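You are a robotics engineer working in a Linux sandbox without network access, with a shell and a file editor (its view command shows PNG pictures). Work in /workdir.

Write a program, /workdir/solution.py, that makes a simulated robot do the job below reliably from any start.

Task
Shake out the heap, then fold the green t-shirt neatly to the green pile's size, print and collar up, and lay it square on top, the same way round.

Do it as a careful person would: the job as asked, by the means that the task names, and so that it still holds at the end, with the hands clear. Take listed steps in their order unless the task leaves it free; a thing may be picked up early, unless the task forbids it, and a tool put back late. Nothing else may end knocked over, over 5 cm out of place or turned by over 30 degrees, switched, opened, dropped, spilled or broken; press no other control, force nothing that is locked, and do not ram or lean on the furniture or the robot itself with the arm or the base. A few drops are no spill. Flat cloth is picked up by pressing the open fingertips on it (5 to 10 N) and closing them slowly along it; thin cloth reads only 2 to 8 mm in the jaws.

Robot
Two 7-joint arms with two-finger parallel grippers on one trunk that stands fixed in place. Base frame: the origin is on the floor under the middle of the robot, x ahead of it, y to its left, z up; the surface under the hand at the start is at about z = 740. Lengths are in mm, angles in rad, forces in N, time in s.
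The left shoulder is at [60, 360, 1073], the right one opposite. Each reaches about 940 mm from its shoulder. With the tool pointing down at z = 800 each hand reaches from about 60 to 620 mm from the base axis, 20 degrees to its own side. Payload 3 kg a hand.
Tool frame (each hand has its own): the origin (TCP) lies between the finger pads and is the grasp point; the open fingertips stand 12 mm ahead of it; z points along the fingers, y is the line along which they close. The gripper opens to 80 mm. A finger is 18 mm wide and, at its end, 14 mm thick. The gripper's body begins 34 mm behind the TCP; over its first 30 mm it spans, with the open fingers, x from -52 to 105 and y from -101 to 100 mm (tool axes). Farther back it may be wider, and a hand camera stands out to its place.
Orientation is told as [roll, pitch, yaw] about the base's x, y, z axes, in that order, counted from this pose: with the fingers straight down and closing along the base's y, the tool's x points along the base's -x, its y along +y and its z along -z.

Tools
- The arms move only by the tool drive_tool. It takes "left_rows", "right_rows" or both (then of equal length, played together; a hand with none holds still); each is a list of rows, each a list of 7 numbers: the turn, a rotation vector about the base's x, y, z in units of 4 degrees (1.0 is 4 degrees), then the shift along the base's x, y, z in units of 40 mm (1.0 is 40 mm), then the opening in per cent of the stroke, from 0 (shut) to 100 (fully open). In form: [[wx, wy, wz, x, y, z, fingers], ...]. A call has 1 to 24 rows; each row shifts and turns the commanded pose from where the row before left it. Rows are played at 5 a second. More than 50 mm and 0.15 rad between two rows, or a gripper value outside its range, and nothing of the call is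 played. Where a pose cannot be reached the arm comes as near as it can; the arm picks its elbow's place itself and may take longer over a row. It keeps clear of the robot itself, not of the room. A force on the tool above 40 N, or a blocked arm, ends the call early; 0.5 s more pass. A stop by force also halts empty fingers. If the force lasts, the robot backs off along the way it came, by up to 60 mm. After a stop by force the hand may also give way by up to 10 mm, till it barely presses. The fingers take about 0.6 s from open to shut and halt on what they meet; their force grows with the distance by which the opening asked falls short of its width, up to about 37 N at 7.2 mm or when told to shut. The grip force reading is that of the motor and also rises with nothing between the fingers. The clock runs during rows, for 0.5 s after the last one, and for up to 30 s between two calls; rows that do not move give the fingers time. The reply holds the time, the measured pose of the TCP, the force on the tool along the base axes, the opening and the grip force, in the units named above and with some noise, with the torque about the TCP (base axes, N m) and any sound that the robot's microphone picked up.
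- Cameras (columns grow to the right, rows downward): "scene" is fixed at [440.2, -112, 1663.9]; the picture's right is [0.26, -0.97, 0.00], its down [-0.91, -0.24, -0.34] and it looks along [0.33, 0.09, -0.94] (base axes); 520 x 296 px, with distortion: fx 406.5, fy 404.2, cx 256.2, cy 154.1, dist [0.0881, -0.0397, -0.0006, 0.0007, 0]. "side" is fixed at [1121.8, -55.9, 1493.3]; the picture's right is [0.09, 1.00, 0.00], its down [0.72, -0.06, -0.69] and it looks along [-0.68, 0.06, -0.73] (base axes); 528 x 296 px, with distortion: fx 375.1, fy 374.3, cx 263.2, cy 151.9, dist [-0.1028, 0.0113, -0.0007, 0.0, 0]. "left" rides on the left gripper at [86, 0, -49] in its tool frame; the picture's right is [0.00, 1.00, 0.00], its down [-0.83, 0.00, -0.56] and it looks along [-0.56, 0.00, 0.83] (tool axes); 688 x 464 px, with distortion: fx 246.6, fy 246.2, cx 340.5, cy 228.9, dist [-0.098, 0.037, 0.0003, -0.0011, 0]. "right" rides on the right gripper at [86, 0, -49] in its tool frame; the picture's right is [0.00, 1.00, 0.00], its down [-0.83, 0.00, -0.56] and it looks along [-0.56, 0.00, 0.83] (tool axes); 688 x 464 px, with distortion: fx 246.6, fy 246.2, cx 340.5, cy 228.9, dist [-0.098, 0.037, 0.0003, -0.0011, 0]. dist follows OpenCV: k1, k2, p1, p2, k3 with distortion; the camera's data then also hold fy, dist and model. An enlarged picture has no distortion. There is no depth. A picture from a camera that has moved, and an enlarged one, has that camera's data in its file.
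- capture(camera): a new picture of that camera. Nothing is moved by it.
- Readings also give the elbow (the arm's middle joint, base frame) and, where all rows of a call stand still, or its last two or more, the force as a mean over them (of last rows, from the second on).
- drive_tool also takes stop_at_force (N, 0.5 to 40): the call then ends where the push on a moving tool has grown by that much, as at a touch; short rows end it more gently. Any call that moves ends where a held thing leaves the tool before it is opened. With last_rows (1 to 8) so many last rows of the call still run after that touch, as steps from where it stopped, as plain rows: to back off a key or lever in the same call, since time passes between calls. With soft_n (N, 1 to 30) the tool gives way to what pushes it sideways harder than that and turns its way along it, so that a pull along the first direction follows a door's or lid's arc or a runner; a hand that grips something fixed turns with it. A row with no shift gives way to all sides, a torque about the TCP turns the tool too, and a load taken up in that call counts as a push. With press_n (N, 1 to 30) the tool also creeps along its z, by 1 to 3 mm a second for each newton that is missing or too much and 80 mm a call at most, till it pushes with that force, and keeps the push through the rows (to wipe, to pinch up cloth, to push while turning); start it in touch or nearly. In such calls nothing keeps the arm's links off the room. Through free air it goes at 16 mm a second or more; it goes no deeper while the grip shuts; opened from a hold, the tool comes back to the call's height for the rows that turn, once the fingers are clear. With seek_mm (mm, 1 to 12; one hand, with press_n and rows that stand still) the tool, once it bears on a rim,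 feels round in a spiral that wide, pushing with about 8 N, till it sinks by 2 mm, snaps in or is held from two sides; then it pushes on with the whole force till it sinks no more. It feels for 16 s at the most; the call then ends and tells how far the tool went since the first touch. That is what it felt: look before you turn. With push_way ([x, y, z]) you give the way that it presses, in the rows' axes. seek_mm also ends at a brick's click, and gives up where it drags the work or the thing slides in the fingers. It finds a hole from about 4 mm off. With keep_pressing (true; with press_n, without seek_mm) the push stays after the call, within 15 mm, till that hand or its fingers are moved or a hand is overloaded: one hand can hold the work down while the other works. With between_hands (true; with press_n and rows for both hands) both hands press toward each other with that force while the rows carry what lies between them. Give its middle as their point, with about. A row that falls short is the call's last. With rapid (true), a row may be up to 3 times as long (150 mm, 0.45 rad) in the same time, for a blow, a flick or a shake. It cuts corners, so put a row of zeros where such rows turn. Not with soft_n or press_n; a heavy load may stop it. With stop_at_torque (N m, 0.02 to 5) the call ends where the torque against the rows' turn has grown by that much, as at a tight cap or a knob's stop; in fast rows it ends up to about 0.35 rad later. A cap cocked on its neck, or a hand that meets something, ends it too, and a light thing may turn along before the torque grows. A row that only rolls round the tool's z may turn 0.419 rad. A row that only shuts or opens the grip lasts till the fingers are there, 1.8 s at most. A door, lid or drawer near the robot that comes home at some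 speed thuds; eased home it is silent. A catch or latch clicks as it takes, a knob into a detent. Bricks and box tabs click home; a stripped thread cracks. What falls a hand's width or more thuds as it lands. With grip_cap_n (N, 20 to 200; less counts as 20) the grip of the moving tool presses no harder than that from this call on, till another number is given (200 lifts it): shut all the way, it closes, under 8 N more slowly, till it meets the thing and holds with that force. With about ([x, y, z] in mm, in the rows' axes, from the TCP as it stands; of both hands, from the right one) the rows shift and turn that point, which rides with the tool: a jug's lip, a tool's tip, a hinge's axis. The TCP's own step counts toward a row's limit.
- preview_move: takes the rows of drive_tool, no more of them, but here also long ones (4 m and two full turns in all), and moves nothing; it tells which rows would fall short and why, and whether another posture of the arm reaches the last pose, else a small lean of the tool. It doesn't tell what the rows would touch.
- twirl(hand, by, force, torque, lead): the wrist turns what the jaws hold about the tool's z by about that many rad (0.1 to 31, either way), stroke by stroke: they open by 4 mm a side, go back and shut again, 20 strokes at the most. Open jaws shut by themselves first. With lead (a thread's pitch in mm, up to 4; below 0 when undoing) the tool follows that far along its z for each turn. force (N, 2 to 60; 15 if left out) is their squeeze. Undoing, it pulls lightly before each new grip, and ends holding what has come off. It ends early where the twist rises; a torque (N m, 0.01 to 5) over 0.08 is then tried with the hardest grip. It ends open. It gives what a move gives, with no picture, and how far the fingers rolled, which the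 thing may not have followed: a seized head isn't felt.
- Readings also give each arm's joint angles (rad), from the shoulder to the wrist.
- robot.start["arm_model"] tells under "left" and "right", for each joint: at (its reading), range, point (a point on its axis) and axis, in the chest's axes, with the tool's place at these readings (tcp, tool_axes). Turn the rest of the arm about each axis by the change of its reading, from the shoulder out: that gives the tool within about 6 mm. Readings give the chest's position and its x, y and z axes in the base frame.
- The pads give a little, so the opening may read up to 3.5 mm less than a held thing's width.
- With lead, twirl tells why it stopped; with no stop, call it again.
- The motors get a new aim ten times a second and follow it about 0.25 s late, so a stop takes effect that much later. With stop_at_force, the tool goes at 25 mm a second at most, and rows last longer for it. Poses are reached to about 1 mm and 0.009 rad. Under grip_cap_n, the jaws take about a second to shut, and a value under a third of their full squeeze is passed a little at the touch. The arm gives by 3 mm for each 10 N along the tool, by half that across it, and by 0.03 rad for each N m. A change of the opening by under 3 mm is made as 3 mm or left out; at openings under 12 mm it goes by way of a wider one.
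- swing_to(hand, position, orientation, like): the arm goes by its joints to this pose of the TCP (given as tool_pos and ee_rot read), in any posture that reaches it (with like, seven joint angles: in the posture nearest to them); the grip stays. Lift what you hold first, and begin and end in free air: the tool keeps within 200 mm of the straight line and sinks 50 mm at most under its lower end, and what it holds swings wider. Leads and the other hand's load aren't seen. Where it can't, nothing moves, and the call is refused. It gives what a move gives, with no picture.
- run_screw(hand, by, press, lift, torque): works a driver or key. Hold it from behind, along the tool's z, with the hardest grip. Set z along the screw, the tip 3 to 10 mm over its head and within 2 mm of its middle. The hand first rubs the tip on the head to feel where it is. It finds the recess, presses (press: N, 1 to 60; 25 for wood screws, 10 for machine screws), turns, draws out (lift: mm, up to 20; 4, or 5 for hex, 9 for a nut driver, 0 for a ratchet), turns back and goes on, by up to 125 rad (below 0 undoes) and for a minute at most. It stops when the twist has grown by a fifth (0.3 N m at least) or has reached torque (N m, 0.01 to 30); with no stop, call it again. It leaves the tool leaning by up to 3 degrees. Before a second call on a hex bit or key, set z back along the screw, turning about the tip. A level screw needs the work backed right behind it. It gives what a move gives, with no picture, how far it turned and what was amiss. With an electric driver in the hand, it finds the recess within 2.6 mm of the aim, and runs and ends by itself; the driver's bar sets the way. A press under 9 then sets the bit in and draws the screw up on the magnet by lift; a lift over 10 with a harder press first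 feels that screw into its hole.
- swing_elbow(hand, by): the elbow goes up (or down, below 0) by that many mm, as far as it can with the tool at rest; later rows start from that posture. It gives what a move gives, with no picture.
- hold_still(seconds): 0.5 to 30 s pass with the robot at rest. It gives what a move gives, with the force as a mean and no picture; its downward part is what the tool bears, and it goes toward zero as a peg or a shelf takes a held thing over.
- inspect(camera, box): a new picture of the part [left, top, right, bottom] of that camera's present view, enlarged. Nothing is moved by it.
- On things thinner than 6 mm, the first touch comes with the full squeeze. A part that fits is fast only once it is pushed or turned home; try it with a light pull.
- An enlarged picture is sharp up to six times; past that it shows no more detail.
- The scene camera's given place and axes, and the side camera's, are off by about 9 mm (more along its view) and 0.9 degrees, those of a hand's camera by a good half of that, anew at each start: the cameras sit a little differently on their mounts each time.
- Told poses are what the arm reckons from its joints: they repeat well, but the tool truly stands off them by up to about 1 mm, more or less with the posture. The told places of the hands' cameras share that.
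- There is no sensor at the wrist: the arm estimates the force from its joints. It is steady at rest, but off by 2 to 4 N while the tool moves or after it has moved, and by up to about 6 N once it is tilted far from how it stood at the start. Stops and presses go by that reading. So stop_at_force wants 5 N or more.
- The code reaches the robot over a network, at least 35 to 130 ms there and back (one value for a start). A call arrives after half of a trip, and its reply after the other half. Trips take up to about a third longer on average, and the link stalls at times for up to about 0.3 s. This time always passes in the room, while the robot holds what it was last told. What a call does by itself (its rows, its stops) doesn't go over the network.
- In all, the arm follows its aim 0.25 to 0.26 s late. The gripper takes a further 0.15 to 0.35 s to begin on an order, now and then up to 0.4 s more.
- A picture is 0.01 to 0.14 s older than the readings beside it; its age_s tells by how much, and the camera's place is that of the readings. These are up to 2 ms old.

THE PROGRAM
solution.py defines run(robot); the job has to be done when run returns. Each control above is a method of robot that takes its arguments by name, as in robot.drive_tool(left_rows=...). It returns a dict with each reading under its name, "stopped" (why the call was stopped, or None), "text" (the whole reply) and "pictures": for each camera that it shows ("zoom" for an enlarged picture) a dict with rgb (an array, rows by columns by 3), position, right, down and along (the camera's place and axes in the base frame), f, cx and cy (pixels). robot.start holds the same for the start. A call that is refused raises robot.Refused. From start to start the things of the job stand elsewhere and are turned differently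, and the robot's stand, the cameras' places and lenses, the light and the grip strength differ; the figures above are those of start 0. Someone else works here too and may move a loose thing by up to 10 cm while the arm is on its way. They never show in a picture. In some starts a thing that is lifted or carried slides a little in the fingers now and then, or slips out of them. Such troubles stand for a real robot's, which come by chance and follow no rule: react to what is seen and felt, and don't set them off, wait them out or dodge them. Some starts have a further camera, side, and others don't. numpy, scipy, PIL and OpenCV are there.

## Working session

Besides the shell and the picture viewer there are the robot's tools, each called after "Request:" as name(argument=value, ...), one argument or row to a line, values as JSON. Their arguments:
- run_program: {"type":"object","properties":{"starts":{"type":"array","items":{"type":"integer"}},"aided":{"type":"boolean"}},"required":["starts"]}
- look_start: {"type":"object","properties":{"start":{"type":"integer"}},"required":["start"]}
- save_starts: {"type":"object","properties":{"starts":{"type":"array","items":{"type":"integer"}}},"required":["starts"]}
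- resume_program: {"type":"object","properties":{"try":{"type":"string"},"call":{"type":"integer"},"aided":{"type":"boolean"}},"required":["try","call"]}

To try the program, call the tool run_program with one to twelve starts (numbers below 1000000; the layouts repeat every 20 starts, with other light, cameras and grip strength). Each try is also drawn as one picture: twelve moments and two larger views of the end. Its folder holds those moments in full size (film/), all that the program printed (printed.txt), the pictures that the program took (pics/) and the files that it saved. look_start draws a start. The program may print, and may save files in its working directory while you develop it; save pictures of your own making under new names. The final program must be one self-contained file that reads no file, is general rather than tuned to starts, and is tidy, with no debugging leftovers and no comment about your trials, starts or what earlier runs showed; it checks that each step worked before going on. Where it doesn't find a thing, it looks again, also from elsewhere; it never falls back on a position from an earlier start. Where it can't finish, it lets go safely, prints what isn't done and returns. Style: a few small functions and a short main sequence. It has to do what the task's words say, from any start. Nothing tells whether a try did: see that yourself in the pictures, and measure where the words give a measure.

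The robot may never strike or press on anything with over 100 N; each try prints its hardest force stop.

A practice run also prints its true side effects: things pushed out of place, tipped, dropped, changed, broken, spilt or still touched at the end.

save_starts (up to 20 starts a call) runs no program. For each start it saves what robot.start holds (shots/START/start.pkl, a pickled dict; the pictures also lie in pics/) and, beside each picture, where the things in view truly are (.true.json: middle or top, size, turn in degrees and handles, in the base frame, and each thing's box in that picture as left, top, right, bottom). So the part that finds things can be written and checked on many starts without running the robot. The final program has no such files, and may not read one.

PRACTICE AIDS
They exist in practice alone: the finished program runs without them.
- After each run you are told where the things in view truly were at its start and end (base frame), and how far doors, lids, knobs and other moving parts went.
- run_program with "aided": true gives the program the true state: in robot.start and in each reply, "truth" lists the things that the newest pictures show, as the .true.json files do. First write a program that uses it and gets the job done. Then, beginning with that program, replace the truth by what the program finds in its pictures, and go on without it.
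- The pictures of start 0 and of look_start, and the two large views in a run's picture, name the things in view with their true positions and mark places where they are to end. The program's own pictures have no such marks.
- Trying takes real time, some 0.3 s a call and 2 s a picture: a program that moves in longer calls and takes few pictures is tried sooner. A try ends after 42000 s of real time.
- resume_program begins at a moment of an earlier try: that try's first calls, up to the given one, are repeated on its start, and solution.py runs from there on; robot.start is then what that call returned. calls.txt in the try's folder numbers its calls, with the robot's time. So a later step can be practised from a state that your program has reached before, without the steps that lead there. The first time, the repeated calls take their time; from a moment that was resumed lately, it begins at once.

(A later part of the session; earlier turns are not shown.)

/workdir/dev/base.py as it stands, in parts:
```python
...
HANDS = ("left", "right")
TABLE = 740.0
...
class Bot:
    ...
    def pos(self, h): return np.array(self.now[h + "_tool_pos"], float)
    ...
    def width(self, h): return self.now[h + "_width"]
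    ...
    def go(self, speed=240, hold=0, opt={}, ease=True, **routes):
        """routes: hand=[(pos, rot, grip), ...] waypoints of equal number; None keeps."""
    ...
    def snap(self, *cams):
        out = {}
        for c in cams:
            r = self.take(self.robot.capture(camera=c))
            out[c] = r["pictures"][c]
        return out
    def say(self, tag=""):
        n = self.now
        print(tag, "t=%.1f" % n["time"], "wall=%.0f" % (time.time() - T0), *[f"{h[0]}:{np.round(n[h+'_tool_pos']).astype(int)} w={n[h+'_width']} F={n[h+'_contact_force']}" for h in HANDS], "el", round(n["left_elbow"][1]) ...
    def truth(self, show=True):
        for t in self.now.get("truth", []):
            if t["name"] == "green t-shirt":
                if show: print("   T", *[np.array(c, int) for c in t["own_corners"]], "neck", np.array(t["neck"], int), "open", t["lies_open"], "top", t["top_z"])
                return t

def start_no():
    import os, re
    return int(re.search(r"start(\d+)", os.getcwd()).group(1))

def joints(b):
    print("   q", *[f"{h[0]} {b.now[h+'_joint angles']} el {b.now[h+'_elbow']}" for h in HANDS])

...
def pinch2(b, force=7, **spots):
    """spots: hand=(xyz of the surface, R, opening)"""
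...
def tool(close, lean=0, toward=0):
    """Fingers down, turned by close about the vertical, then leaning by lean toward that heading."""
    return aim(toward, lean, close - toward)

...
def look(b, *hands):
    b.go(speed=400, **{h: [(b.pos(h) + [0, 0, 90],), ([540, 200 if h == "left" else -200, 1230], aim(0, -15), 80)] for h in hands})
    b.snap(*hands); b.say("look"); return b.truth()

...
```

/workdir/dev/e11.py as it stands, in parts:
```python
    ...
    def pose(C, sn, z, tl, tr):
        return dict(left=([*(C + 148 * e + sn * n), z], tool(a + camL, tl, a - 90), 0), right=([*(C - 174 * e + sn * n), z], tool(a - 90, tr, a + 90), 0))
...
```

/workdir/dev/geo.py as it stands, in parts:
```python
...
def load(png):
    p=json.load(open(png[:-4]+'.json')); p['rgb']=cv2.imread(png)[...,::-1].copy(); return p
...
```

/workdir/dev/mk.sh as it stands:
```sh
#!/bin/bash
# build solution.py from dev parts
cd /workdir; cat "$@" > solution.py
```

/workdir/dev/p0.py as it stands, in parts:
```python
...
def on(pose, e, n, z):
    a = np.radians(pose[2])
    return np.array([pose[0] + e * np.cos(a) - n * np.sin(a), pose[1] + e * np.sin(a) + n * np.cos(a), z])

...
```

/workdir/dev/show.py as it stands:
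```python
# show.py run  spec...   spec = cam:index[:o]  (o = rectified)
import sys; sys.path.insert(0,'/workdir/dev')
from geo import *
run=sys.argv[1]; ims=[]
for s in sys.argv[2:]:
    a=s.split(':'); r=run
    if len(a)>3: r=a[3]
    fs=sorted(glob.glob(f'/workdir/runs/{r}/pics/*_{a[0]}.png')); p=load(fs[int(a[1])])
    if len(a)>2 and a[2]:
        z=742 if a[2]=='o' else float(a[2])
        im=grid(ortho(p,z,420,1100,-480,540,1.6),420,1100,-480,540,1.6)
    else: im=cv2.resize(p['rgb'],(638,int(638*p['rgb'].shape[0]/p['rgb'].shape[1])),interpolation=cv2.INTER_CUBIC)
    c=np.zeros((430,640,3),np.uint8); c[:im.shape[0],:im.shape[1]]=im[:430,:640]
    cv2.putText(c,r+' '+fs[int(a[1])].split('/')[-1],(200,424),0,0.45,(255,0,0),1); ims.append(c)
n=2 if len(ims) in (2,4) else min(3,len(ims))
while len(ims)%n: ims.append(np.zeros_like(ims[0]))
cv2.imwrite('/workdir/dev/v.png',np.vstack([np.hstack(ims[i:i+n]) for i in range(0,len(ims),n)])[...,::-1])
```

Request:
run_program(
  starts=[2,11],
  aided=true,
)

```text
start 2: the program ran to its end; ended at 47 s after 37 calls; force stops 0; side effects: staff pile was pushed out of place; picture: runs/018_start2/film.png
truly, at the start (base frame, mm): green t-shirt middle [698.0, -233.0, 784.0], its own corners (two of the hem, then the upper outer ends) [[792.0, -225.0, 743.0], [688.0, -251.0, 742.0], [779.0, -108.0, 752.0], [767.0, -292.0, 741.0]], the middle of its top edge [589.0, -201.0, 744.0], 12% lying open; folded green t-shirt middle [768.0, 250.0, 769.0], turned -72.0 degrees; folded green t-shirt middle [772.0, 243.0, 749.0], turned -75.0 degrees
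truly, at the end (base frame, mm): green t-shirt middle [754.0, -94.0, 747.0], its own corners (two of the hem, then the upper outer ends) [[903.0, 284.0, 760.0], [652.0, 17.0, 749.0], [911.0, -416.0, 677.0], [555.0, -18.0, 741.0]], the middle of its top edge [585.0, -294.0, 742.0], 64% lying open
   T [ 792 -225  743] [ 688 -251  742] [ 779 -108  752] [ 767 -292  741] neck [ 589 -201  744] open 0.12 top 884.0
start [([768.0, 250.0], 18.0), ([772.0, 243.0], 15.0)]
pressed t=5.4 wall=5 l:[740 303 792] w=29.9 F=[-2.2, -0.5, 11.7] r:[667 106 789] w=29.9 F=[-5.1, -5.8, 13.2] el 340
dragged t=7.8 wall=11 l:[568 274 792] w=28.1 F=[8.0, 3.5, 13.8] r:[529  68 789] w=29.4 F=[6.3, -0.8, 13.9] el 314
  MISS left 9 [568. 274. 872.]
  MISS right 10 [529.  68. 869.]
work [([603.0, 226.0], 28.0), ([607.0, 212.0], 25.0)]
pressed t=14.2 wall=60 l:[ 620  250 1000] w=29.9 F=[0.8, 0.0, 0.2] r:[ 775 -115  754] w=60.1 F=[0.4, -1.2, 5.7] el 347
shut t=19.8 wall=163 l:[ 620  250 1000] w=29.9 F=[0.5, 0.2, 0.1] r:[ 776 -115  754] w=4.4 F=[-1.1, -0.1, 7.3] el 347
hang t=23.6 wall=221 l:[ 620  250 1000] w=29.9 F=[2.2, 0.2, 0.6] r:[ 618  -60 1616] w=4.4 F=[2.8, 0.3, -2.5] el 347
   T [ 687 -149  828] [ 602  -43 1041] [ 615  -60 1617] [622 -36 905] neck [ 730  -64 1251] open 0.07 top 1625.0
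laid t=27.2 wall=255 l:[ 560  129 1050] w=29.9 F=[1.1, -0.3, 0.3] r:[ 582 -191 1298] w=4.4 F=[2.8, -0.6, -2.1] el 324
   T [675  34 742] [517 -59 769] [ 579 -191 1300] [514  77 793] neck [ 658 -173  924] open 0.15 top 1307.0
pressed t=31.6 wall=305 l:[676  16 759] w=60.3 F=[-1.1, -1.2, 6.8] r:[ 582 -191 1298] w=4.4 F=[1.1, -0.6, -2.5] el 260
shut t=33.0 wall=321 l:[675  16 759] w=1.8 F=[-0.8, -0.2, 5.8] r:[ 582 -191 1298] w=4.4 F=[1.4, -0.7, -2.7] el 260
diag t=36.3 wall=361 l:[ 619  310 1316] w=1.6 F=[0.5, -1.7, -1.4] r:[ 621 -447 1319] w=4.7 F=[1.8, 2.1, -2.3] el 345
   T [ 624  294 1276] [ 577   14 1001] [ 617 -446 1322] [636  37 809] neck [ 599 -300  969] open 0.13 top 1329.0
down t=40.8 wall=422 l:[925 310 800] w=1.6 F=[-0.1, -0.5, -0.8] r:[ 924 -448  802] w=4.4 F=[1.4, 0.6, 0.3] el 360
   T [916 294 777] [649  21 749] [ 921 -445  805] [555 -18 741] neck [ 586 -293  742] open 0.64 top 811.0
look t=46.1 wall=469 l:[ 540  200 1231] w=79.6 F=[0.2, -0.6, 0.6] r:[ 540 -200 1231] w=80.1 F=[1.4, 0.5, 0.1] el 336
   T [903 284 760] [652  17 749] [ 911 -416  677] [555 -18 741] neck [ 585 -294  742] open 0.64 top 794.0

start 11: the program ran to its end; ended at 51 s after 37 calls; force stops 0; side effects: staff pile was pushed out of place; picture: runs/018_start11/film.png
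truly, at the start (base frame, mm): green t-shirt middle [682.0, -187.0, 784.0], its own corners (two of the hem, then the upper outer ends) [[588.0, -195.0, 743.0], [692.0, -169.0, 742.0], [601.0, -313.0, 752.0], [613.0, -128.0, 741.0]], the middle of its top edge [791.0, -219.0, 744.0], 12% lying open; folded green t-shirt middle [781.0, 270.0, 769.0], turned -109.0 degrees; folded green t-shirt middle [780.0, 271.0, 749.0], turned -112.0 degrees
truly, at the end (base frame, mm): green t-shirt middle [796.0, -57.0, 748.0], its own corners (two of the hem, then the upper outer ends) [[915.0, 337.0, 758.0], [644.0, 29.0, 757.0], [962.0, -432.0, 757.0], [547.0, 50.0, 783.0]], the middle of its top edge [646.0, -271.0, 742.0], 64% lying open
   T [ 588 -195  743] [ 692 -169  742] [ 601 -313  752] [ 613 -128  741] neck [ 791 -219  744] open 0.12 top 884.0
start [([781.0, 270.0], -19.0), ([780.0, 271.0], -22.0)]
pressed t=5.3 wall=6 l:[792 330 792] w=30.2 F=[-3.1, 0.2, 11.5] r:[614 218 789] w=30.2 F=[-4.1, -2.8, 11.7] el 359
dragged t=8.7 wall=13 l:[566 275 792] w=28.8 F=[7.8, 5.4, 15.2] r:[528  69 790] w=30.0 F=[4.2, 4.6, 13.1] el 283
  MISS left 8 [566. 275. 872.]
  MISS right 9 [528.  69. 870.]
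work [([601.0, 227.0], 28.0), ([607.0, 215.0], 24.0)]
pressed t=17.1 wall=64 l:[ 620  250 1000] w=30.4 F=[-1.5, -1.1, 1.1] r:[ 606 -306  754] w=60.0 F=[-0.6, -0.8, 6.1] el 343
shut t=19.2 wall=107 l:[ 620  250 1000] w=30.4 F=[-1.5, -0.5, 0.6] r:[ 607 -305  754] w=3.2 F=[-0.4, 0.9, 8.0] el 343
hang t=23.0 wall=175 l:[ 620  250 1000] w=30.4 F=[-2.4, -1.4, 0.2] r:[ 618  -62 1617] w=3.2 F=[2.2, -1.2, -1.8] el 343
   T [646  13 866] [ 665 -129 1094] [ 610  -67 1622] [ 690 -152  964] neck [ 569  -57 1292] open 0.07 top 1638.0
laid t=26.8 wall=227 l:[ 560  130 1050] w=30.4 F=[-2.3, -0.7, 0.8] r:[ 623 -355 1260] w=3.2 F=[0.0, 0.0, -1.7] el 322
   T [607 -15 748] [ 678 -297  745] [ 615 -357 1269] [ 721 -167  741] neck [ 584 -366  924] open 0.16 top 1282.0
pressed t=31.1 wall=270 l:[608 -33 756] w=60.0 F=[-4.1, -0.9, 6.9] r:[ 623 -355 1260] w=3.2 F=[1.8, -0.7, 0.1] el 214
shut t=36.7 wall=338 l:[609 -33 756] w=6.0 F=[-2.3, 1.0, 7.0] r:[ 623 -355 1260] w=3.2 F=[1.7, -0.8, -0.6] el 214
diag t=39.9 wall=380 l:[ 619  311 1317] w=4.8 F=[-1.3, 0.5, 0.5] r:[ 620 -409 1320] w=3.2 F=[1.1, 0.6, -0.9] el 362
   T [ 620  332 1307] [ 615   40 1000] [ 614 -410 1330] [636  66 845] neck [ 628 -269 1003] open 0.11 top 1342.0
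down t=44.5 wall=453 l:[925 310 799] w=4.8 F=[-1.2, -1.0, 0.4] r:[ 924 -409  800] w=3.2 F=[-0.2, -1.1, 0.6] el 348
   T [928 331 788] [644  29 757] [ 918 -410  810] [547  50 783] neck [ 646 -272  742] open 0.61 top 823.0
look t=50.4 wall=491 l:[ 540  200 1230] w=79.8 F=[-1.6, -0.5, 0.5] r:[ 540 -200 1229] w=80.0 F=[0.7, -1.0, -0.2] el 335
   T [915 337 758] [644  29 757] [ 962 -432  757] [547  50 783] neck [ 646 -271  742] open 0.64 top 800.0
```

```bash
cd /workdir; python3 dev/show.py 018_start2 right:-1:o left:-1:o right:-1 right:-1:o:018_start11 left:-1:o:018_start11 right:-1::018_start11
```

```text
(no output)
```

View /workdir/dev/v.png

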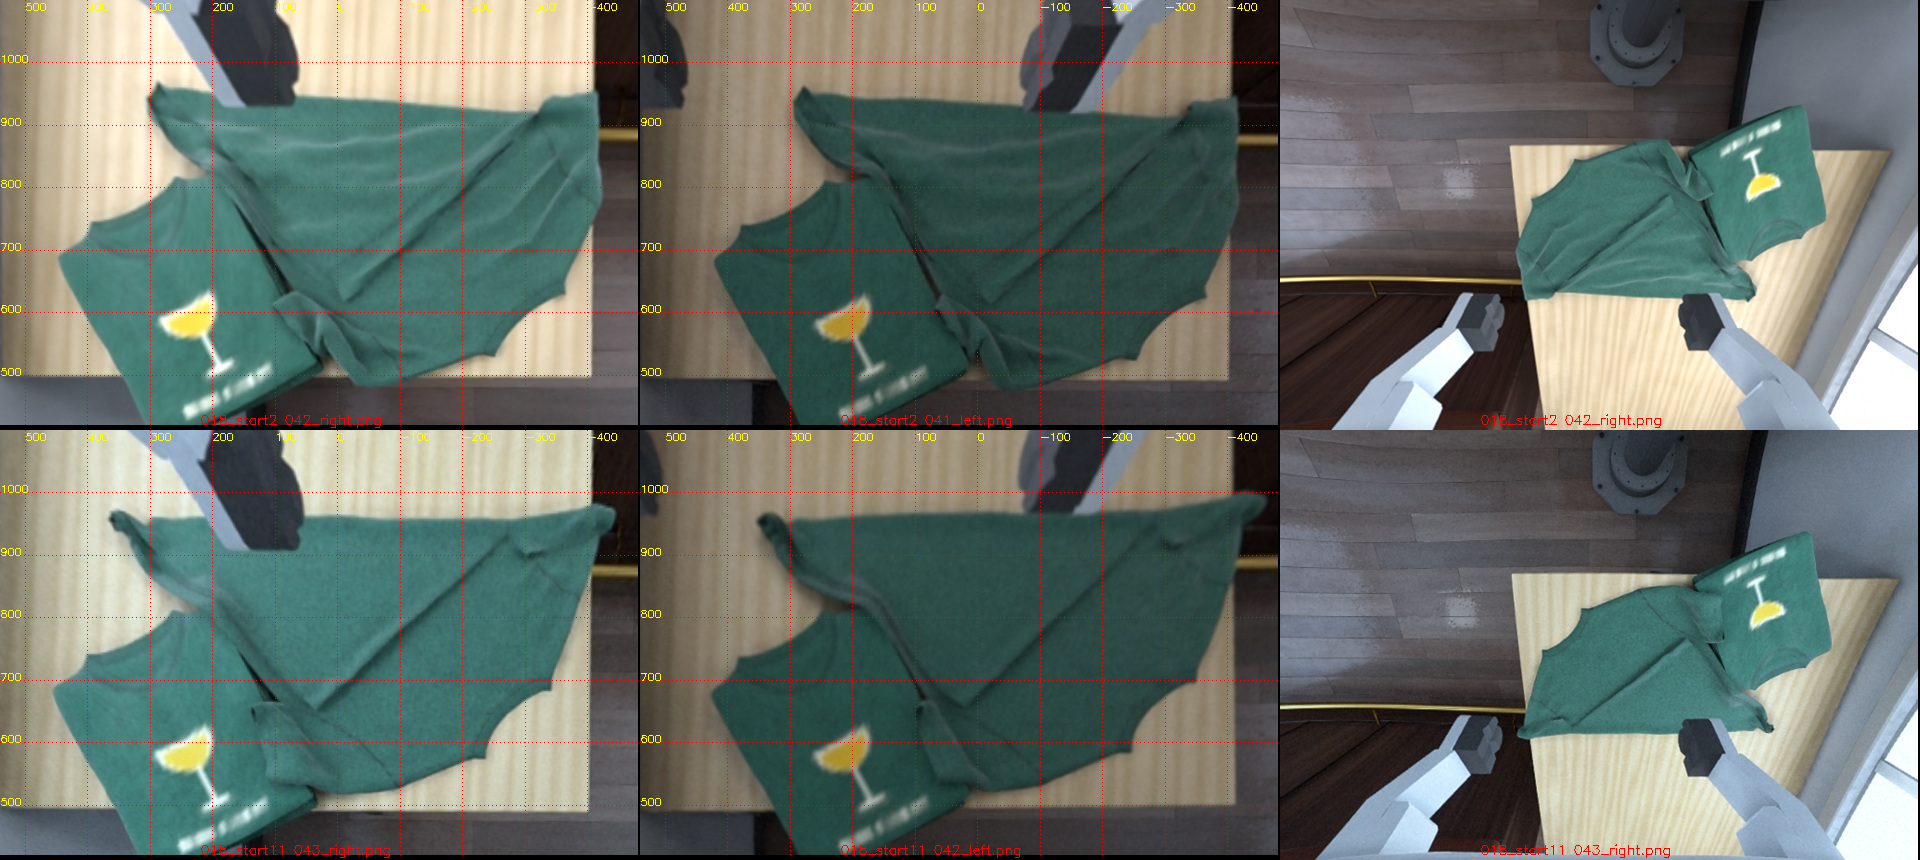

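```bash
cd /workdir; cat > dev/p2.py <<'E'

def run(robot):
    b = Bot(robot)
    mid = np.array([632, -284.]); u = np.array([0.738, -0.674]); w = np.array([0.674, 0.738])
    close = np.degrees(np.arctan2(w[1], w[0])) - 90
    spot = lambda s: np.array([*(mid + s * 190 * u + 74 * w), TABLE])
    pinch2(b, left=(spot(-1), tool(close), 44), right=(spot(1), tool(close), 44))
    if min(b.width(h) for h in HANDS) < 1: return
    S = np.array([730, -125, 20.])
    def both(pts, half=195, pose=S, **k):
        b.go(**{h: [(on(pose, e, s * half, z), tool(pose[2] - 90, tl * (1 if s < 0 else 0.7), pose[2] - 20)) for e, z, tl in pts] for h, s in (("left", 1), ("right", -1))}, **k)
    b.go(speed=300, **{h: (b.pos(h) + [0, 0, 200],) for h in HANDS})
    both([(-80, 1450, 35)], speed=350)
    b.snap("side", "scene"); b.say("hang"); b.truth()
    both([(-80, 1380, 35), (-80, 1470, 35), (-80, 1380, 35), (-80, 1470, 35), (-80, 1420, 35)], speed=450, ease=False, hold=2)
    b.snap("side", "scene"); b.say("shaken"); b.truth()
    both([(130, 1345, 75)], speed=170, hold=2)
    b.snap("side", "left", "right"); b.say("far"); b.truth()
    both([(130, 1315, 72), (-30, 1170, 40), (-190, 1015, 10)], speed=200)
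    b.snap("side", "scene", "left", "right"); b.say("rev"); b.truth()
    both([(70, 790, 20), (103, 765, 22)], speed=200)
    b.say("fin"); b.truth(); joints(b)
    b.go(left=(None, None, 30), right=(None, None, 30))
    b.go(speed=300, **{h: (b.pos(h) + [-20, 0, 90],) for h in HANDS})
    look(b, "left", "right"); b.snap("side", "scene")
E
dev/mk.sh dev/base.py dev/p0.py dev/p2.py; tail -2 runs/018_start11/calls.txt
```

```text
36 50.6 s capture
37 50.7 s capture
```

Request:
resume_program(
  try="018_start11",
  call=37,
  aided=true,
)

```text
start 11: the program ran to its end; ended at 84 s after 28 calls; force stops 0; side effects: staff pile was pushed out of place; picture: runs/019_start11/film.png
truly, at the start (base frame, mm): green t-shirt middle [682.0, -187.0, 784.0], its own corners (two of the hem, then the upper outer ends) [[588.0, -195.0, 743.0], [692.0, -169.0, 742.0], [601.0, -313.0, 752.0], [613.0, -128.0, 741.0]], the middle of its top edge [791.0, -219.0, 744.0], 12% lying open; folded green t-shirt middle [781.0, 270.0, 769.0], turned -109.0 degrees; folded green t-shirt middle [780.0, 271.0, 749.0], turned -112.0 degrees
truly, at the end (base frame, mm): green t-shirt middle [759.0, -131.0, 750.0], its own corners (two of the hem, then the upper outer ends) [[787.0, 92.0, 742.0], [991.0, -285.0, 750.0], [790.0, -357.0, 758.0], [618.0, 91.0, 782.0]], the middle of its top edge [826.0, -103.0, 755.0], 44% lying open
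shut t=61.0 wall=514 l:[ 542 -100  755] w=4.2 F=[1.1, 1.0, 6.6] r:[ 824 -357  755] w=5.2 F=[1.0, 0.4, 7.1] el 159
hang t=65.7 wall=584 l:[ 588   32 1451] w=4.0 F=[-0.9, -0.5, 0.9] r:[ 722 -336 1450] w=4.8 F=[-0.8, 0.6, -2.2] el 256
   T [613  42 830] [ 755 -344  843] [ 706 -395 1308] [ 611   80 1295] neck [ 624 -169 1433] open 0.11 top 1454.0
shaken t=70.1 wall=633 l:[ 588   30 1420] w=4.0 F=[-1.2, -2.1, 1.0] r:[ 721 -335 1420] w=4.8 F=[0.3, -0.9, -0.1] el 272
   T [620  44 798] [ 782 -333  813] [ 702 -390 1278] [ 597   84 1263] neck [ 624 -168 1400] open 0.11 top 1423.0
far t=72.8 wall=669 l:[ 785  102 1345] w=4.0 F=[1.0, -0.2, 2.0] r:[ 919 -264 1346] w=4.8 F=[0.1, 0.3, -1.3] el 278
   T [786  89 742] [ 977 -264  751] [ 919 -317 1213] [ 801  151 1187] neck [ 830  -97 1320] open 0.11 top 1353.0
rev t=76.2 wall=715 l:[ 484   -7 1015] w=4.0 F=[-0.5, 0.1, 0.6] r:[ 618 -374 1015] w=4.4 F=[0.8, 0.7, -1.3] el 291
   T [783  88 742] [ 982 -288  750] [ 612 -422  860] [510  53 863] neck [ 516 -206  996] open 0.55 top 1017.0
fin t=79.3 wall=757 l:[760  94 766] w=4.0 F=[-1.8, -2.1, 2.3] r:[ 893 -272  766] w=4.8 F=[-1.4, 0.5, 1.6] el 218
   T [787  92 741] [ 991 -285  750] [ 791 -356  758] [617  91 783] neck [ 809 -103  782] open 0.44 top 797.0
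   q l [0.529, 0.967, -0.185, 1.496, 0.089, 0.447, -0.853] el [332.1, 218.0, 1186.1] r [0.038, 1.251, 0.113, 0.976, -0.236, 0.552, 1.454] el [384.8, -337.9, 1094.1]
look t=83.8 wall=806 l:[ 541  200 1230] w=79.6 F=[-1.6, -0.4, 0.0] r:[ 541 -201 1230] w=80.0 F=[2.1, -1.2, -0.1] el 335
   T [787  92 742] [ 991 -285  750] [ 790 -357  758] [618  91 782] neck [ 826 -103  755] open 0.44 top 801.0
```

```bash
cd /workdir; ls runs | tail -3; python3 dev/show.py 019_start11 right:-1:o left:-1:o right:-1 side:1 left:-2 right:-2
```

```text
018_start11
018_start2
019_start11
```

View /workdir/dev/v.png

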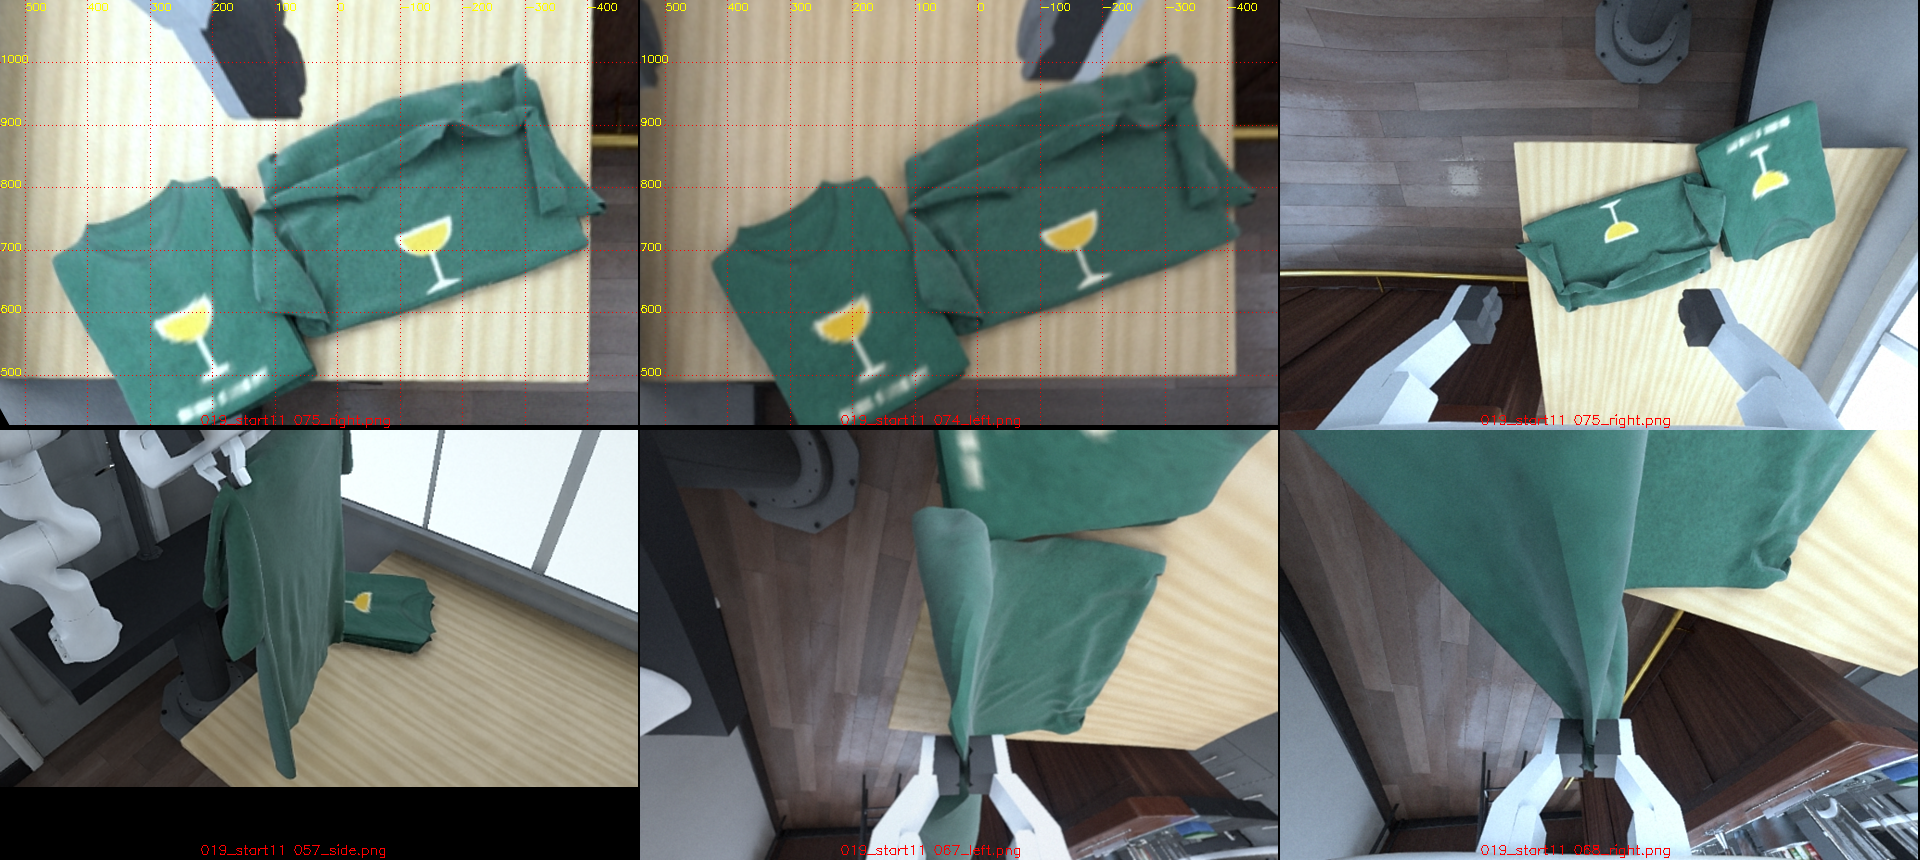

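```bash
cd /workdir; cat > dev/p2.py <<'E'

def run(robot):
    b = Bot(robot)
    if start_no() == 11: mid = np.array([632, -284.]); u = np.array([0.738, -0.674]); U = 172
    else: mid = np.array([579, -308.]); u = np.array([0.655, -0.755]); U = 148
    w = np.array([-u[1], u[0]]); W = (U - 75) * 0.54 + 8
    close = np.degrees(np.arctan2(w[1], w[0])) - 90
    spot = lambda s: np.array([*(mid + s * U * u + W * w), TABLE])
    pinch2(b, left=(spot(-1), tool(close), 40), right=(spot(1), tool(close), 40))
    if min(b.width(h) for h in HANDS) < 1: return
    S = np.array([730, -130, 20.])
    def both(pts, half=U + 4, pose=S, **k):
        b.go(**{h: [(on(pose, e, s * half, z), tool(pose[2] - 90, tl * (1 if s < 0 else 0.7), pose[2] - 20)) for e, z, tl in pts] for h, s in (("left", 1), ("right", -1))}, **k)
    b.go(speed=300, **{h: (b.pos(h) + [0, 0, 200],) for h in HANDS})
    both([(-80, 1470, 35)], speed=350)
    both([(-80, 1400, 35), (-80, 1490, 35), (-80, 1400, 35), (-80, 1490, 35), (-80, 1440, 35)], speed=450, ease=False, hold=2)
    b.snap("side", "scene"); b.say("shaken"); b.truth()
    L = 689 - W
    both([(110, 740 + L + 25, 72)], speed=150, hold=1)
    b.snap("side"); b.say("far"); b.truth()
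    both([(105, 740 + L - 5, 70), (-70, 740 + L - 155, 40), (-240, 740 + L - 305, 10)], speed=200)
    b.snap("side", "scene", "left", "right"); b.say("rev"); b.truth()
    both([(180 - W - 35, 790, 20), (180 - W, 762, 22)], speed=200)
    b.say("fin"); joints(b)
    b.go(left=(None, None, 30), right=(None, None, 30))
    b.go(speed=300, **{h: (b.pos(h) + [-20, 0, 90],) for h in HANDS})
    look(b, "left", "right"); b.snap("side", "scene")
E
dev/mk.sh dev/base.py dev/p0.py dev/p2.py
```

```text
(no output)
```

Request:
resume_program(
  try="018_start11",
  call=37,
  aided=true,
)

```text
start 11: the program ran to its end; ended at 81 s after 24 calls; force stops 0; side effects: staff pile was pushed out of place; picture: runs/020_start11/film.png
truly, at the start (base frame, mm): green t-shirt middle [682.0, -187.0, 784.0], its own corners (two of the hem, then the upper outer ends) [[588.0, -195.0, 743.0], [692.0, -169.0, 742.0], [601.0, -313.0, 752.0], [613.0, -128.0, 741.0]], the middle of its top edge [791.0, -219.0, 744.0], 12% lying open; folded green t-shirt middle [781.0, 270.0, 769.0], turned -109.0 degrees; folded green t-shirt middle [780.0, 271.0, 749.0], turned -112.0 degrees
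truly, at the end (base frame, mm): green t-shirt middle [744.0, -146.0, 750.0], its own corners (two of the hem, then the upper outer ends) [[835.0, 83.0, 741.0], [945.0, -272.0, 750.0], [760.0, -290.0, 770.0], [621.0, 69.0, 778.0]], the middle of its top edge [846.0, -101.0, 758.0], 42% lying open
shut t=59.0 wall=62 l:[ 546 -123  755] w=2.2 F=[-0.5, -1.1, 6.6] r:[ 801 -355  754] w=3.6 F=[2.3, 0.5, 6.1] el 150
  MISS left 39 [ 595.    8. 1470.]
  MISS right 33 [ 715. -323. 1470.]
  MISS left 9 [ 595.    8. 1440.]
  MISS right 11 [ 715. -323. 1440.]
shaken t=65.0 wall=130 l:[ 591    1 1436] w=2.2 F=[0.5, -0.1, 0.7] r:[ 715 -323 1451] w=3.6 F=[0.4, -0.1, -0.6] el 218
   T [669   5 810] [ 755 -359  833] [ 679 -347 1285] [ 601   68 1259] neck [ 630 -177 1426] open 0.11 top 1461.0
far t=67.8 wall=163 l:[ 773   74 1393] w=2.2 F=[-1.6, -0.4, 1.6] r:[ 893 -258 1394] w=3.6 F=[0.0, 0.3, -2.4] el 275
   T [878  91 776] [ 957 -259  789] [ 864 -288 1235] [ 787  122 1209] neck [ 818 -107 1376] open 0.13 top 1403.0
rev t=71.2 wall=206 l:[ 445  -46 1064] w=2.2 F=[-1.4, -0.5, 1.6] r:[ 564 -377 1064] w=3.6 F=[0.9, 0.0, 0.4] el 298
   T [826  81 742] [ 921 -291  753] [ 530 -394  894] [379 -49 892] neck [ 477 -226 1047] open 0.54 top 1072.0
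fin t=74.7 wall=248 l:[782  76 764] w=2.2 F=[-0.7, -0.9, 1.9] r:[ 903 -254  765] w=3.6 F=[-1.8, -0.1, 5.1] el 236
   q l [0.417, 1.04, -0.044, 1.335, -0.127, 0.522, -0.721] el [349.1, 236.2, 1162.0] r [0.11, 1.333, 0.04, 0.817, -0.152, 0.62, 1.436] el [384.0, -321.1, 1067.1]
  MISS right 8 [ 884. -253.  859.]
look t=80.6 wall=314 l:[ 540  200 1230] w=79.8 F=[-1.7, -1.6, -0.3] r:[ 540 -200 1230] w=80.0 F=[1.5, -1.3, -0.5] el 336
   T [835  83 741] [ 945 -272  750] [ 760 -290  770] [621  69 778] neck [ 846 -101  758] open 0.42 top 804.0
```

Request:
resume_program(
  try="018_start2",
  call=37,
  aided=true,
)

```text
start 2: the program ran to its end; ended at 74 s after 24 calls; force stops 0; side effects: staff pile was pushed out of place; picture: runs/021_start2/film.png
truly, at the start (base frame, mm): green t-shirt middle [698.0, -233.0, 784.0], its own corners (two of the hem, then the upper outer ends) [[792.0, -225.0, 743.0], [688.0, -251.0, 742.0], [779.0, -108.0, 752.0], [767.0, -292.0, 741.0]], the middle of its top edge [589.0, -201.0, 744.0], 12% lying open; folded green t-shirt middle [768.0, 250.0, 769.0], turned -72.0 degrees; folded green t-shirt middle [772.0, 243.0, 749.0], turned -75.0 degrees
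truly, at the end (base frame, mm): green t-shirt middle [733.0, -109.0, 754.0], its own corners (two of the hem, then the upper outer ends) [[836.0, 69.0, 752.0], [910.0, -192.0, 742.0], [770.0, -383.0, 741.0], [640.0, -15.0, 785.0]], the middle of its top edge [884.0, -75.0, 762.0], 37% lying open
shut t=52.6 wall=453 l:[ 520 -166  754] w=3.4 F=[1.0, 1.3, 6.2] r:[ 713 -388  755] w=2.3 F=[0.4, -0.3, 7.7] el 153
  MISS left 69 [ 603.  -15. 1470.]
  MISS right 34 [ 707. -300. 1470.]
  MISS left 39 [ 603.  -15. 1440.]
  MISS right 13 [ 707. -300. 1440.]
shaken t=58.4 wall=510 l:[ 592  -32 1407] w=3.4 F=[0.5, -1.3, -1.4] r:[ 706 -301 1453] w=2.1 F=[1.7, -0.7, -0.6] el 204
   T [611   3 766] [ 721 -254  807] [ 674 -346 1248] [ 567  -51 1203] neck [ 628 -168 1412] open 0.09 top 1452.0
far t=60.9 wall=533 l:[ 782   51 1406] w=3.4 F=[0.4, -1.7, -1.7] r:[ 886 -234 1406] w=2.1 F=[1.7, 1.0, -2.3] el 263
   T [841  74 771] [ 964 -180  773] [ 857 -294 1212] [ 736   53 1202] neck [ 817  -92 1395] open 0.13 top 1414.0
rev t=64.5 wall=572 l:[ 452  -70 1076] w=3.4 F=[1.4, -0.8, -0.8] r:[ 556 -355 1077] w=2.1 F=[2.0, -0.3, -0.4] el 288
   T [815  58 750] [ 896 -201  742] [ 541 -410  862] [415 -91 875] neck [ 480 -213 1070] open 0.46 top 1083.0
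fin t=68.4 wall=614 l:[803  58 765] w=3.4 F=[-1.0, -1.9, 3.3] r:[ 907 -227  762] w=2.1 F=[0.3, 0.9, 3.5] el 249
   q l [0.325, 1.143, 0.108, 1.133, -0.321, 0.642, -0.628] el [362.0, 248.9, 1130.0] r [0.272, 1.433, -0.265, 0.665, 0.25, 0.689, 1.34] el [378.1, -294.1, 1038.0]
look t=73.5 wall=662 l:[ 540  200 1229] w=80.1 F=[0.9, -0.9, -0.7] r:[ 540 -201 1230] w=80.1 F=[1.0, -1.0, -1.4] el 336
   T [836  69 752] [ 910 -192  742] [ 770 -383  741] [640 -15 785] neck [884 -75 762] open 0.37 top 800.0
```

```bash
cd /workdir; ls runs | tail -3
```

```text
019_start11
020_start11
021_start2
```

```bash
cd /workdir; python3 dev/show.py 020_start11 right:-1:o left:-1:o left:-2 right:-1:o:021_start2 left:-1:o:021_start2 left:-2::021_start2
```

```text
(no output)
```

View /workdir/dev/v.png

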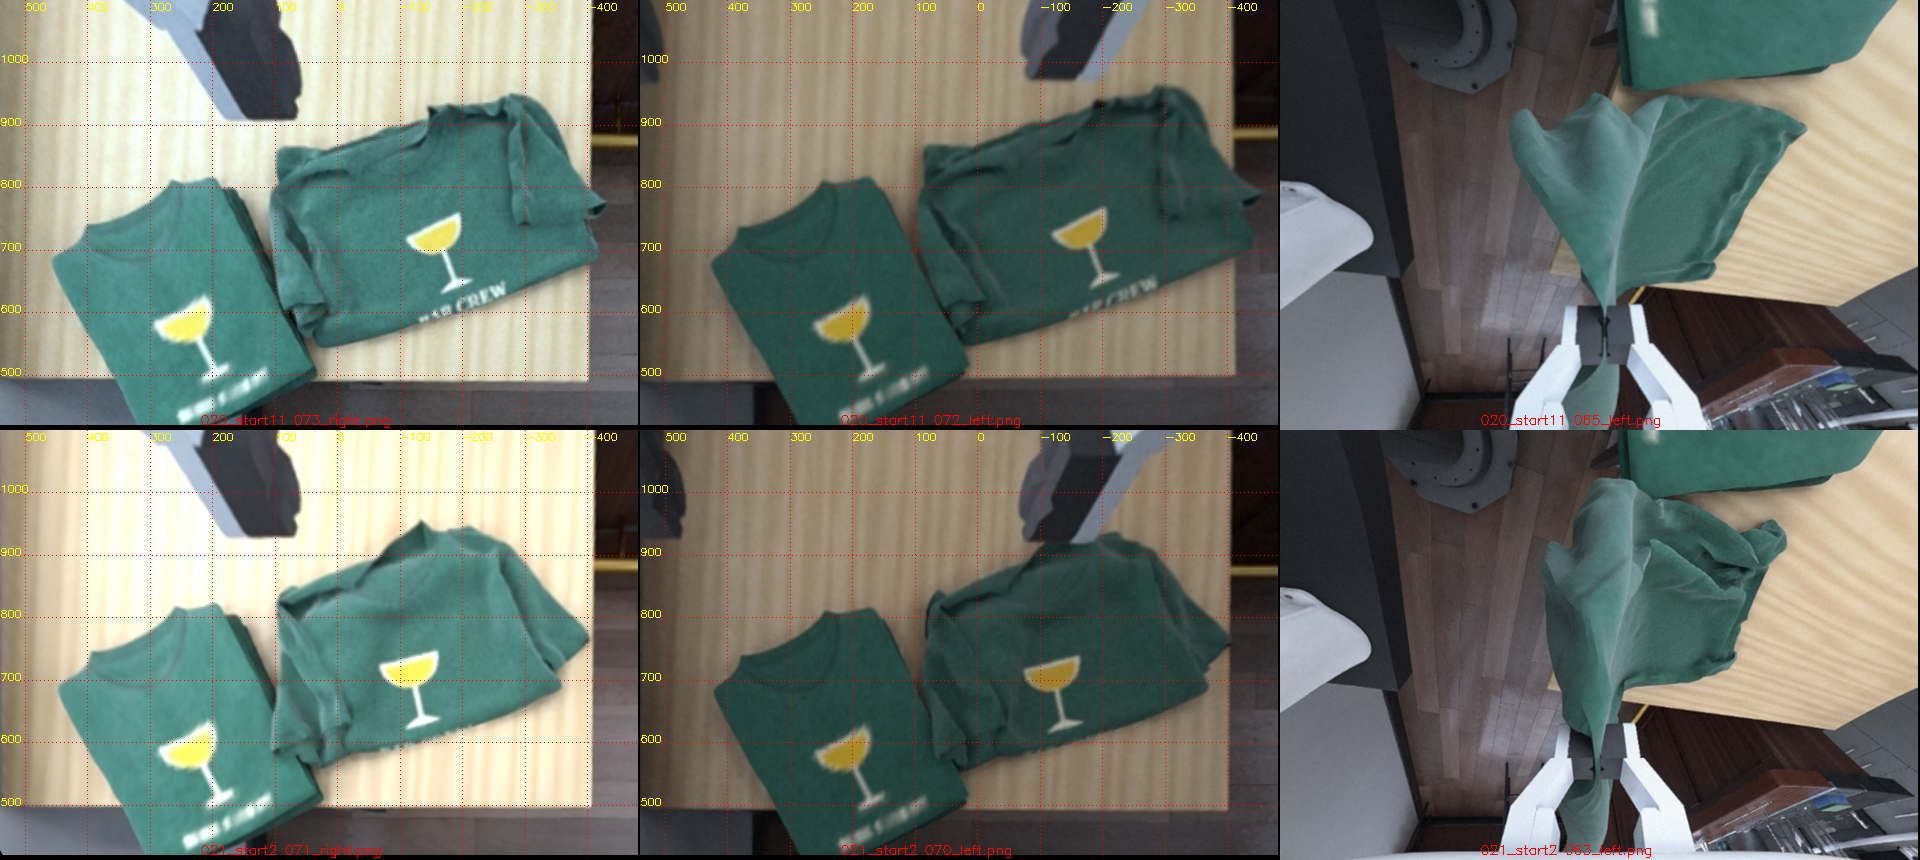

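```bash
cd /workdir; cat > dev/seg.py <<'E'
import pickle, numpy as np, cv2
ims=[]
for i in range(20):
    s=pickle.load(open(f'shots/{i}/start.pkl','rb'))
    P=s['pictures']
    print(i,'L',np.round(s['left_tool_pos']).astype(int),'R',np.round(s['right_tool_pos']).astype(int),[(c,np.round(P[c]['position']).astype(int).tolist()) for c in P if c in('scene','side')],P['left']['rgb'].shape,round(P['left']['f']))
    c='left' if i%2 else 'right'
    rgb=cv2.GaussianBlur(P[c]['rgb'].astype('f4'),(0,0),1)
    r,g,b=np.moveaxis(rgb,2,0)
    gr=(g-r)/(g+r+12)
    v=np.clip(gr*600+100,0,255).astype('u1')
    im=np.hstack([P[c]['rgb'][...,::-1],cv2.applyColorMap(v,cv2.COLORMAP_JET)])
    ims.append(cv2.resize(im,(480,162)))
cv2.imwrite('dev/v.png',np.vstack([np.hstack(ims[i:i+4]) for i in range(0,20,4)]))
E
python3 dev/seg.py
```

```text
0 L [ 600  252 1029] R [ 520 -266 1053] [('scene', [440, -112, 1664]), ('side', [1122, -56, 1493])] (464, 688, 3) 247
1 L [ 647  197 1039] R [ 589 -210 1063] [('scene', [570, -265, 1640]), ('side', [1335, -464, 1629])] (464, 688, 3) 247
2 L [ 561  265 1090] R [ 554 -256 1109] [('scene', [824, -32, 1676]), ('side', [1127, -562, 1748])] (464, 688, 3) 247
3 L [ 556  243 1049] R [ 624 -297 1071] [('scene', [993, -189, 1960]), ('side', [1125, 150, 1455])] (464, 688, 3) 247
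4 L [ 504  169 1072] R [ 588 -252 1075] [('scene', [367, -10, 1615]), ('side', [1122, -217, 1420])] (464, 688, 3) 247
5 L [ 506  223 1041] R [ 576 -290 1118] [('scene', [852, -83, 1663]), ('side', [1310, -516, 1655])] (464, 688, 3) 247
6 L [ 560  285 1084] R [ 546 -209 1099] [('scene', [872, -12, 1676]), ('side', [1250, -616, 1610])] (464, 688, 3) 247
7 L [ 604  208 1020] R [ 568 -263 1052] [('scene', [711, -81, 1648]), ('side', [1355, -370, 1621])] (464, 688, 3) 247
8 L [ 521  185 1121] R [ 506 -201 1061] [('scene', [818, 151, 1630]), ('side', [1055, -552, 1785])] (464, 688, 3) 247
9 L [ 550  250 1116] R [ 611 -325 1107] [('scene', [874, 52, 1683]), ('side', [967, -841, 1660])] (464, 688, 3) 247
10 L [ 565  271 1018] R [ 613 -275 1065] [('scene', [530, 25, 1692]), ('side', [1199, -9, 1417])] (464, 688, 3) 247
11 L [ 503  179 1063] R [ 507 -167 1076] [('scene', [780, -16, 1640]), ('side', [1077, -641, 1655])] (464, 688, 3) 247
12 L [ 480  181 1028] R [ 480 -262 1106] [('scene', [802, -28, 1669]), ('side', [1072, -642, 1736])] (464, 688, 3) 247
13 L [ 615  293 1028] R [ 554 -234 1079] [('scene', [506, 102, 1682]), ('side', [924, -470, 1403])] (464, 688, 3) 247
14 L [ 494  240 1090] R [ 595 -206 1076] [('scene', [586, -51, 1700]), ('side', [1508, -152, 1575])] (464, 688, 3) 247
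15 L [ 626  307 1112] R [ 504 -211 1027] [('scene', [437, 35, 1675]), ('side', [1096, 167, 1511])] (464, 688, 3) 247
16 L [ 475  206 1041] R [ 553 -301 1101] [('scene', [848, -31, 1656]), ('side', [882, -709, 1776])] (464, 688, 3) 247
17 L [ 647  249 1028] R [ 600 -301 1066] [('scene', [520, -197, 1666]), ('side', [973, 405, 1436])] (464, 688, 3) 247
18 L [ 589  292 1082] R [ 537 -256 1086] [('scene', [869, 86, 1668]), ('side', [977, -474, 1406])] (464, 688, 3) 247
19 L [ 503  242 1119] R [ 601 -257 1094] [('scene', [739, -24, 1706]), ('side', [1375, -265, 1726])] (464, 688, 3) 247
```

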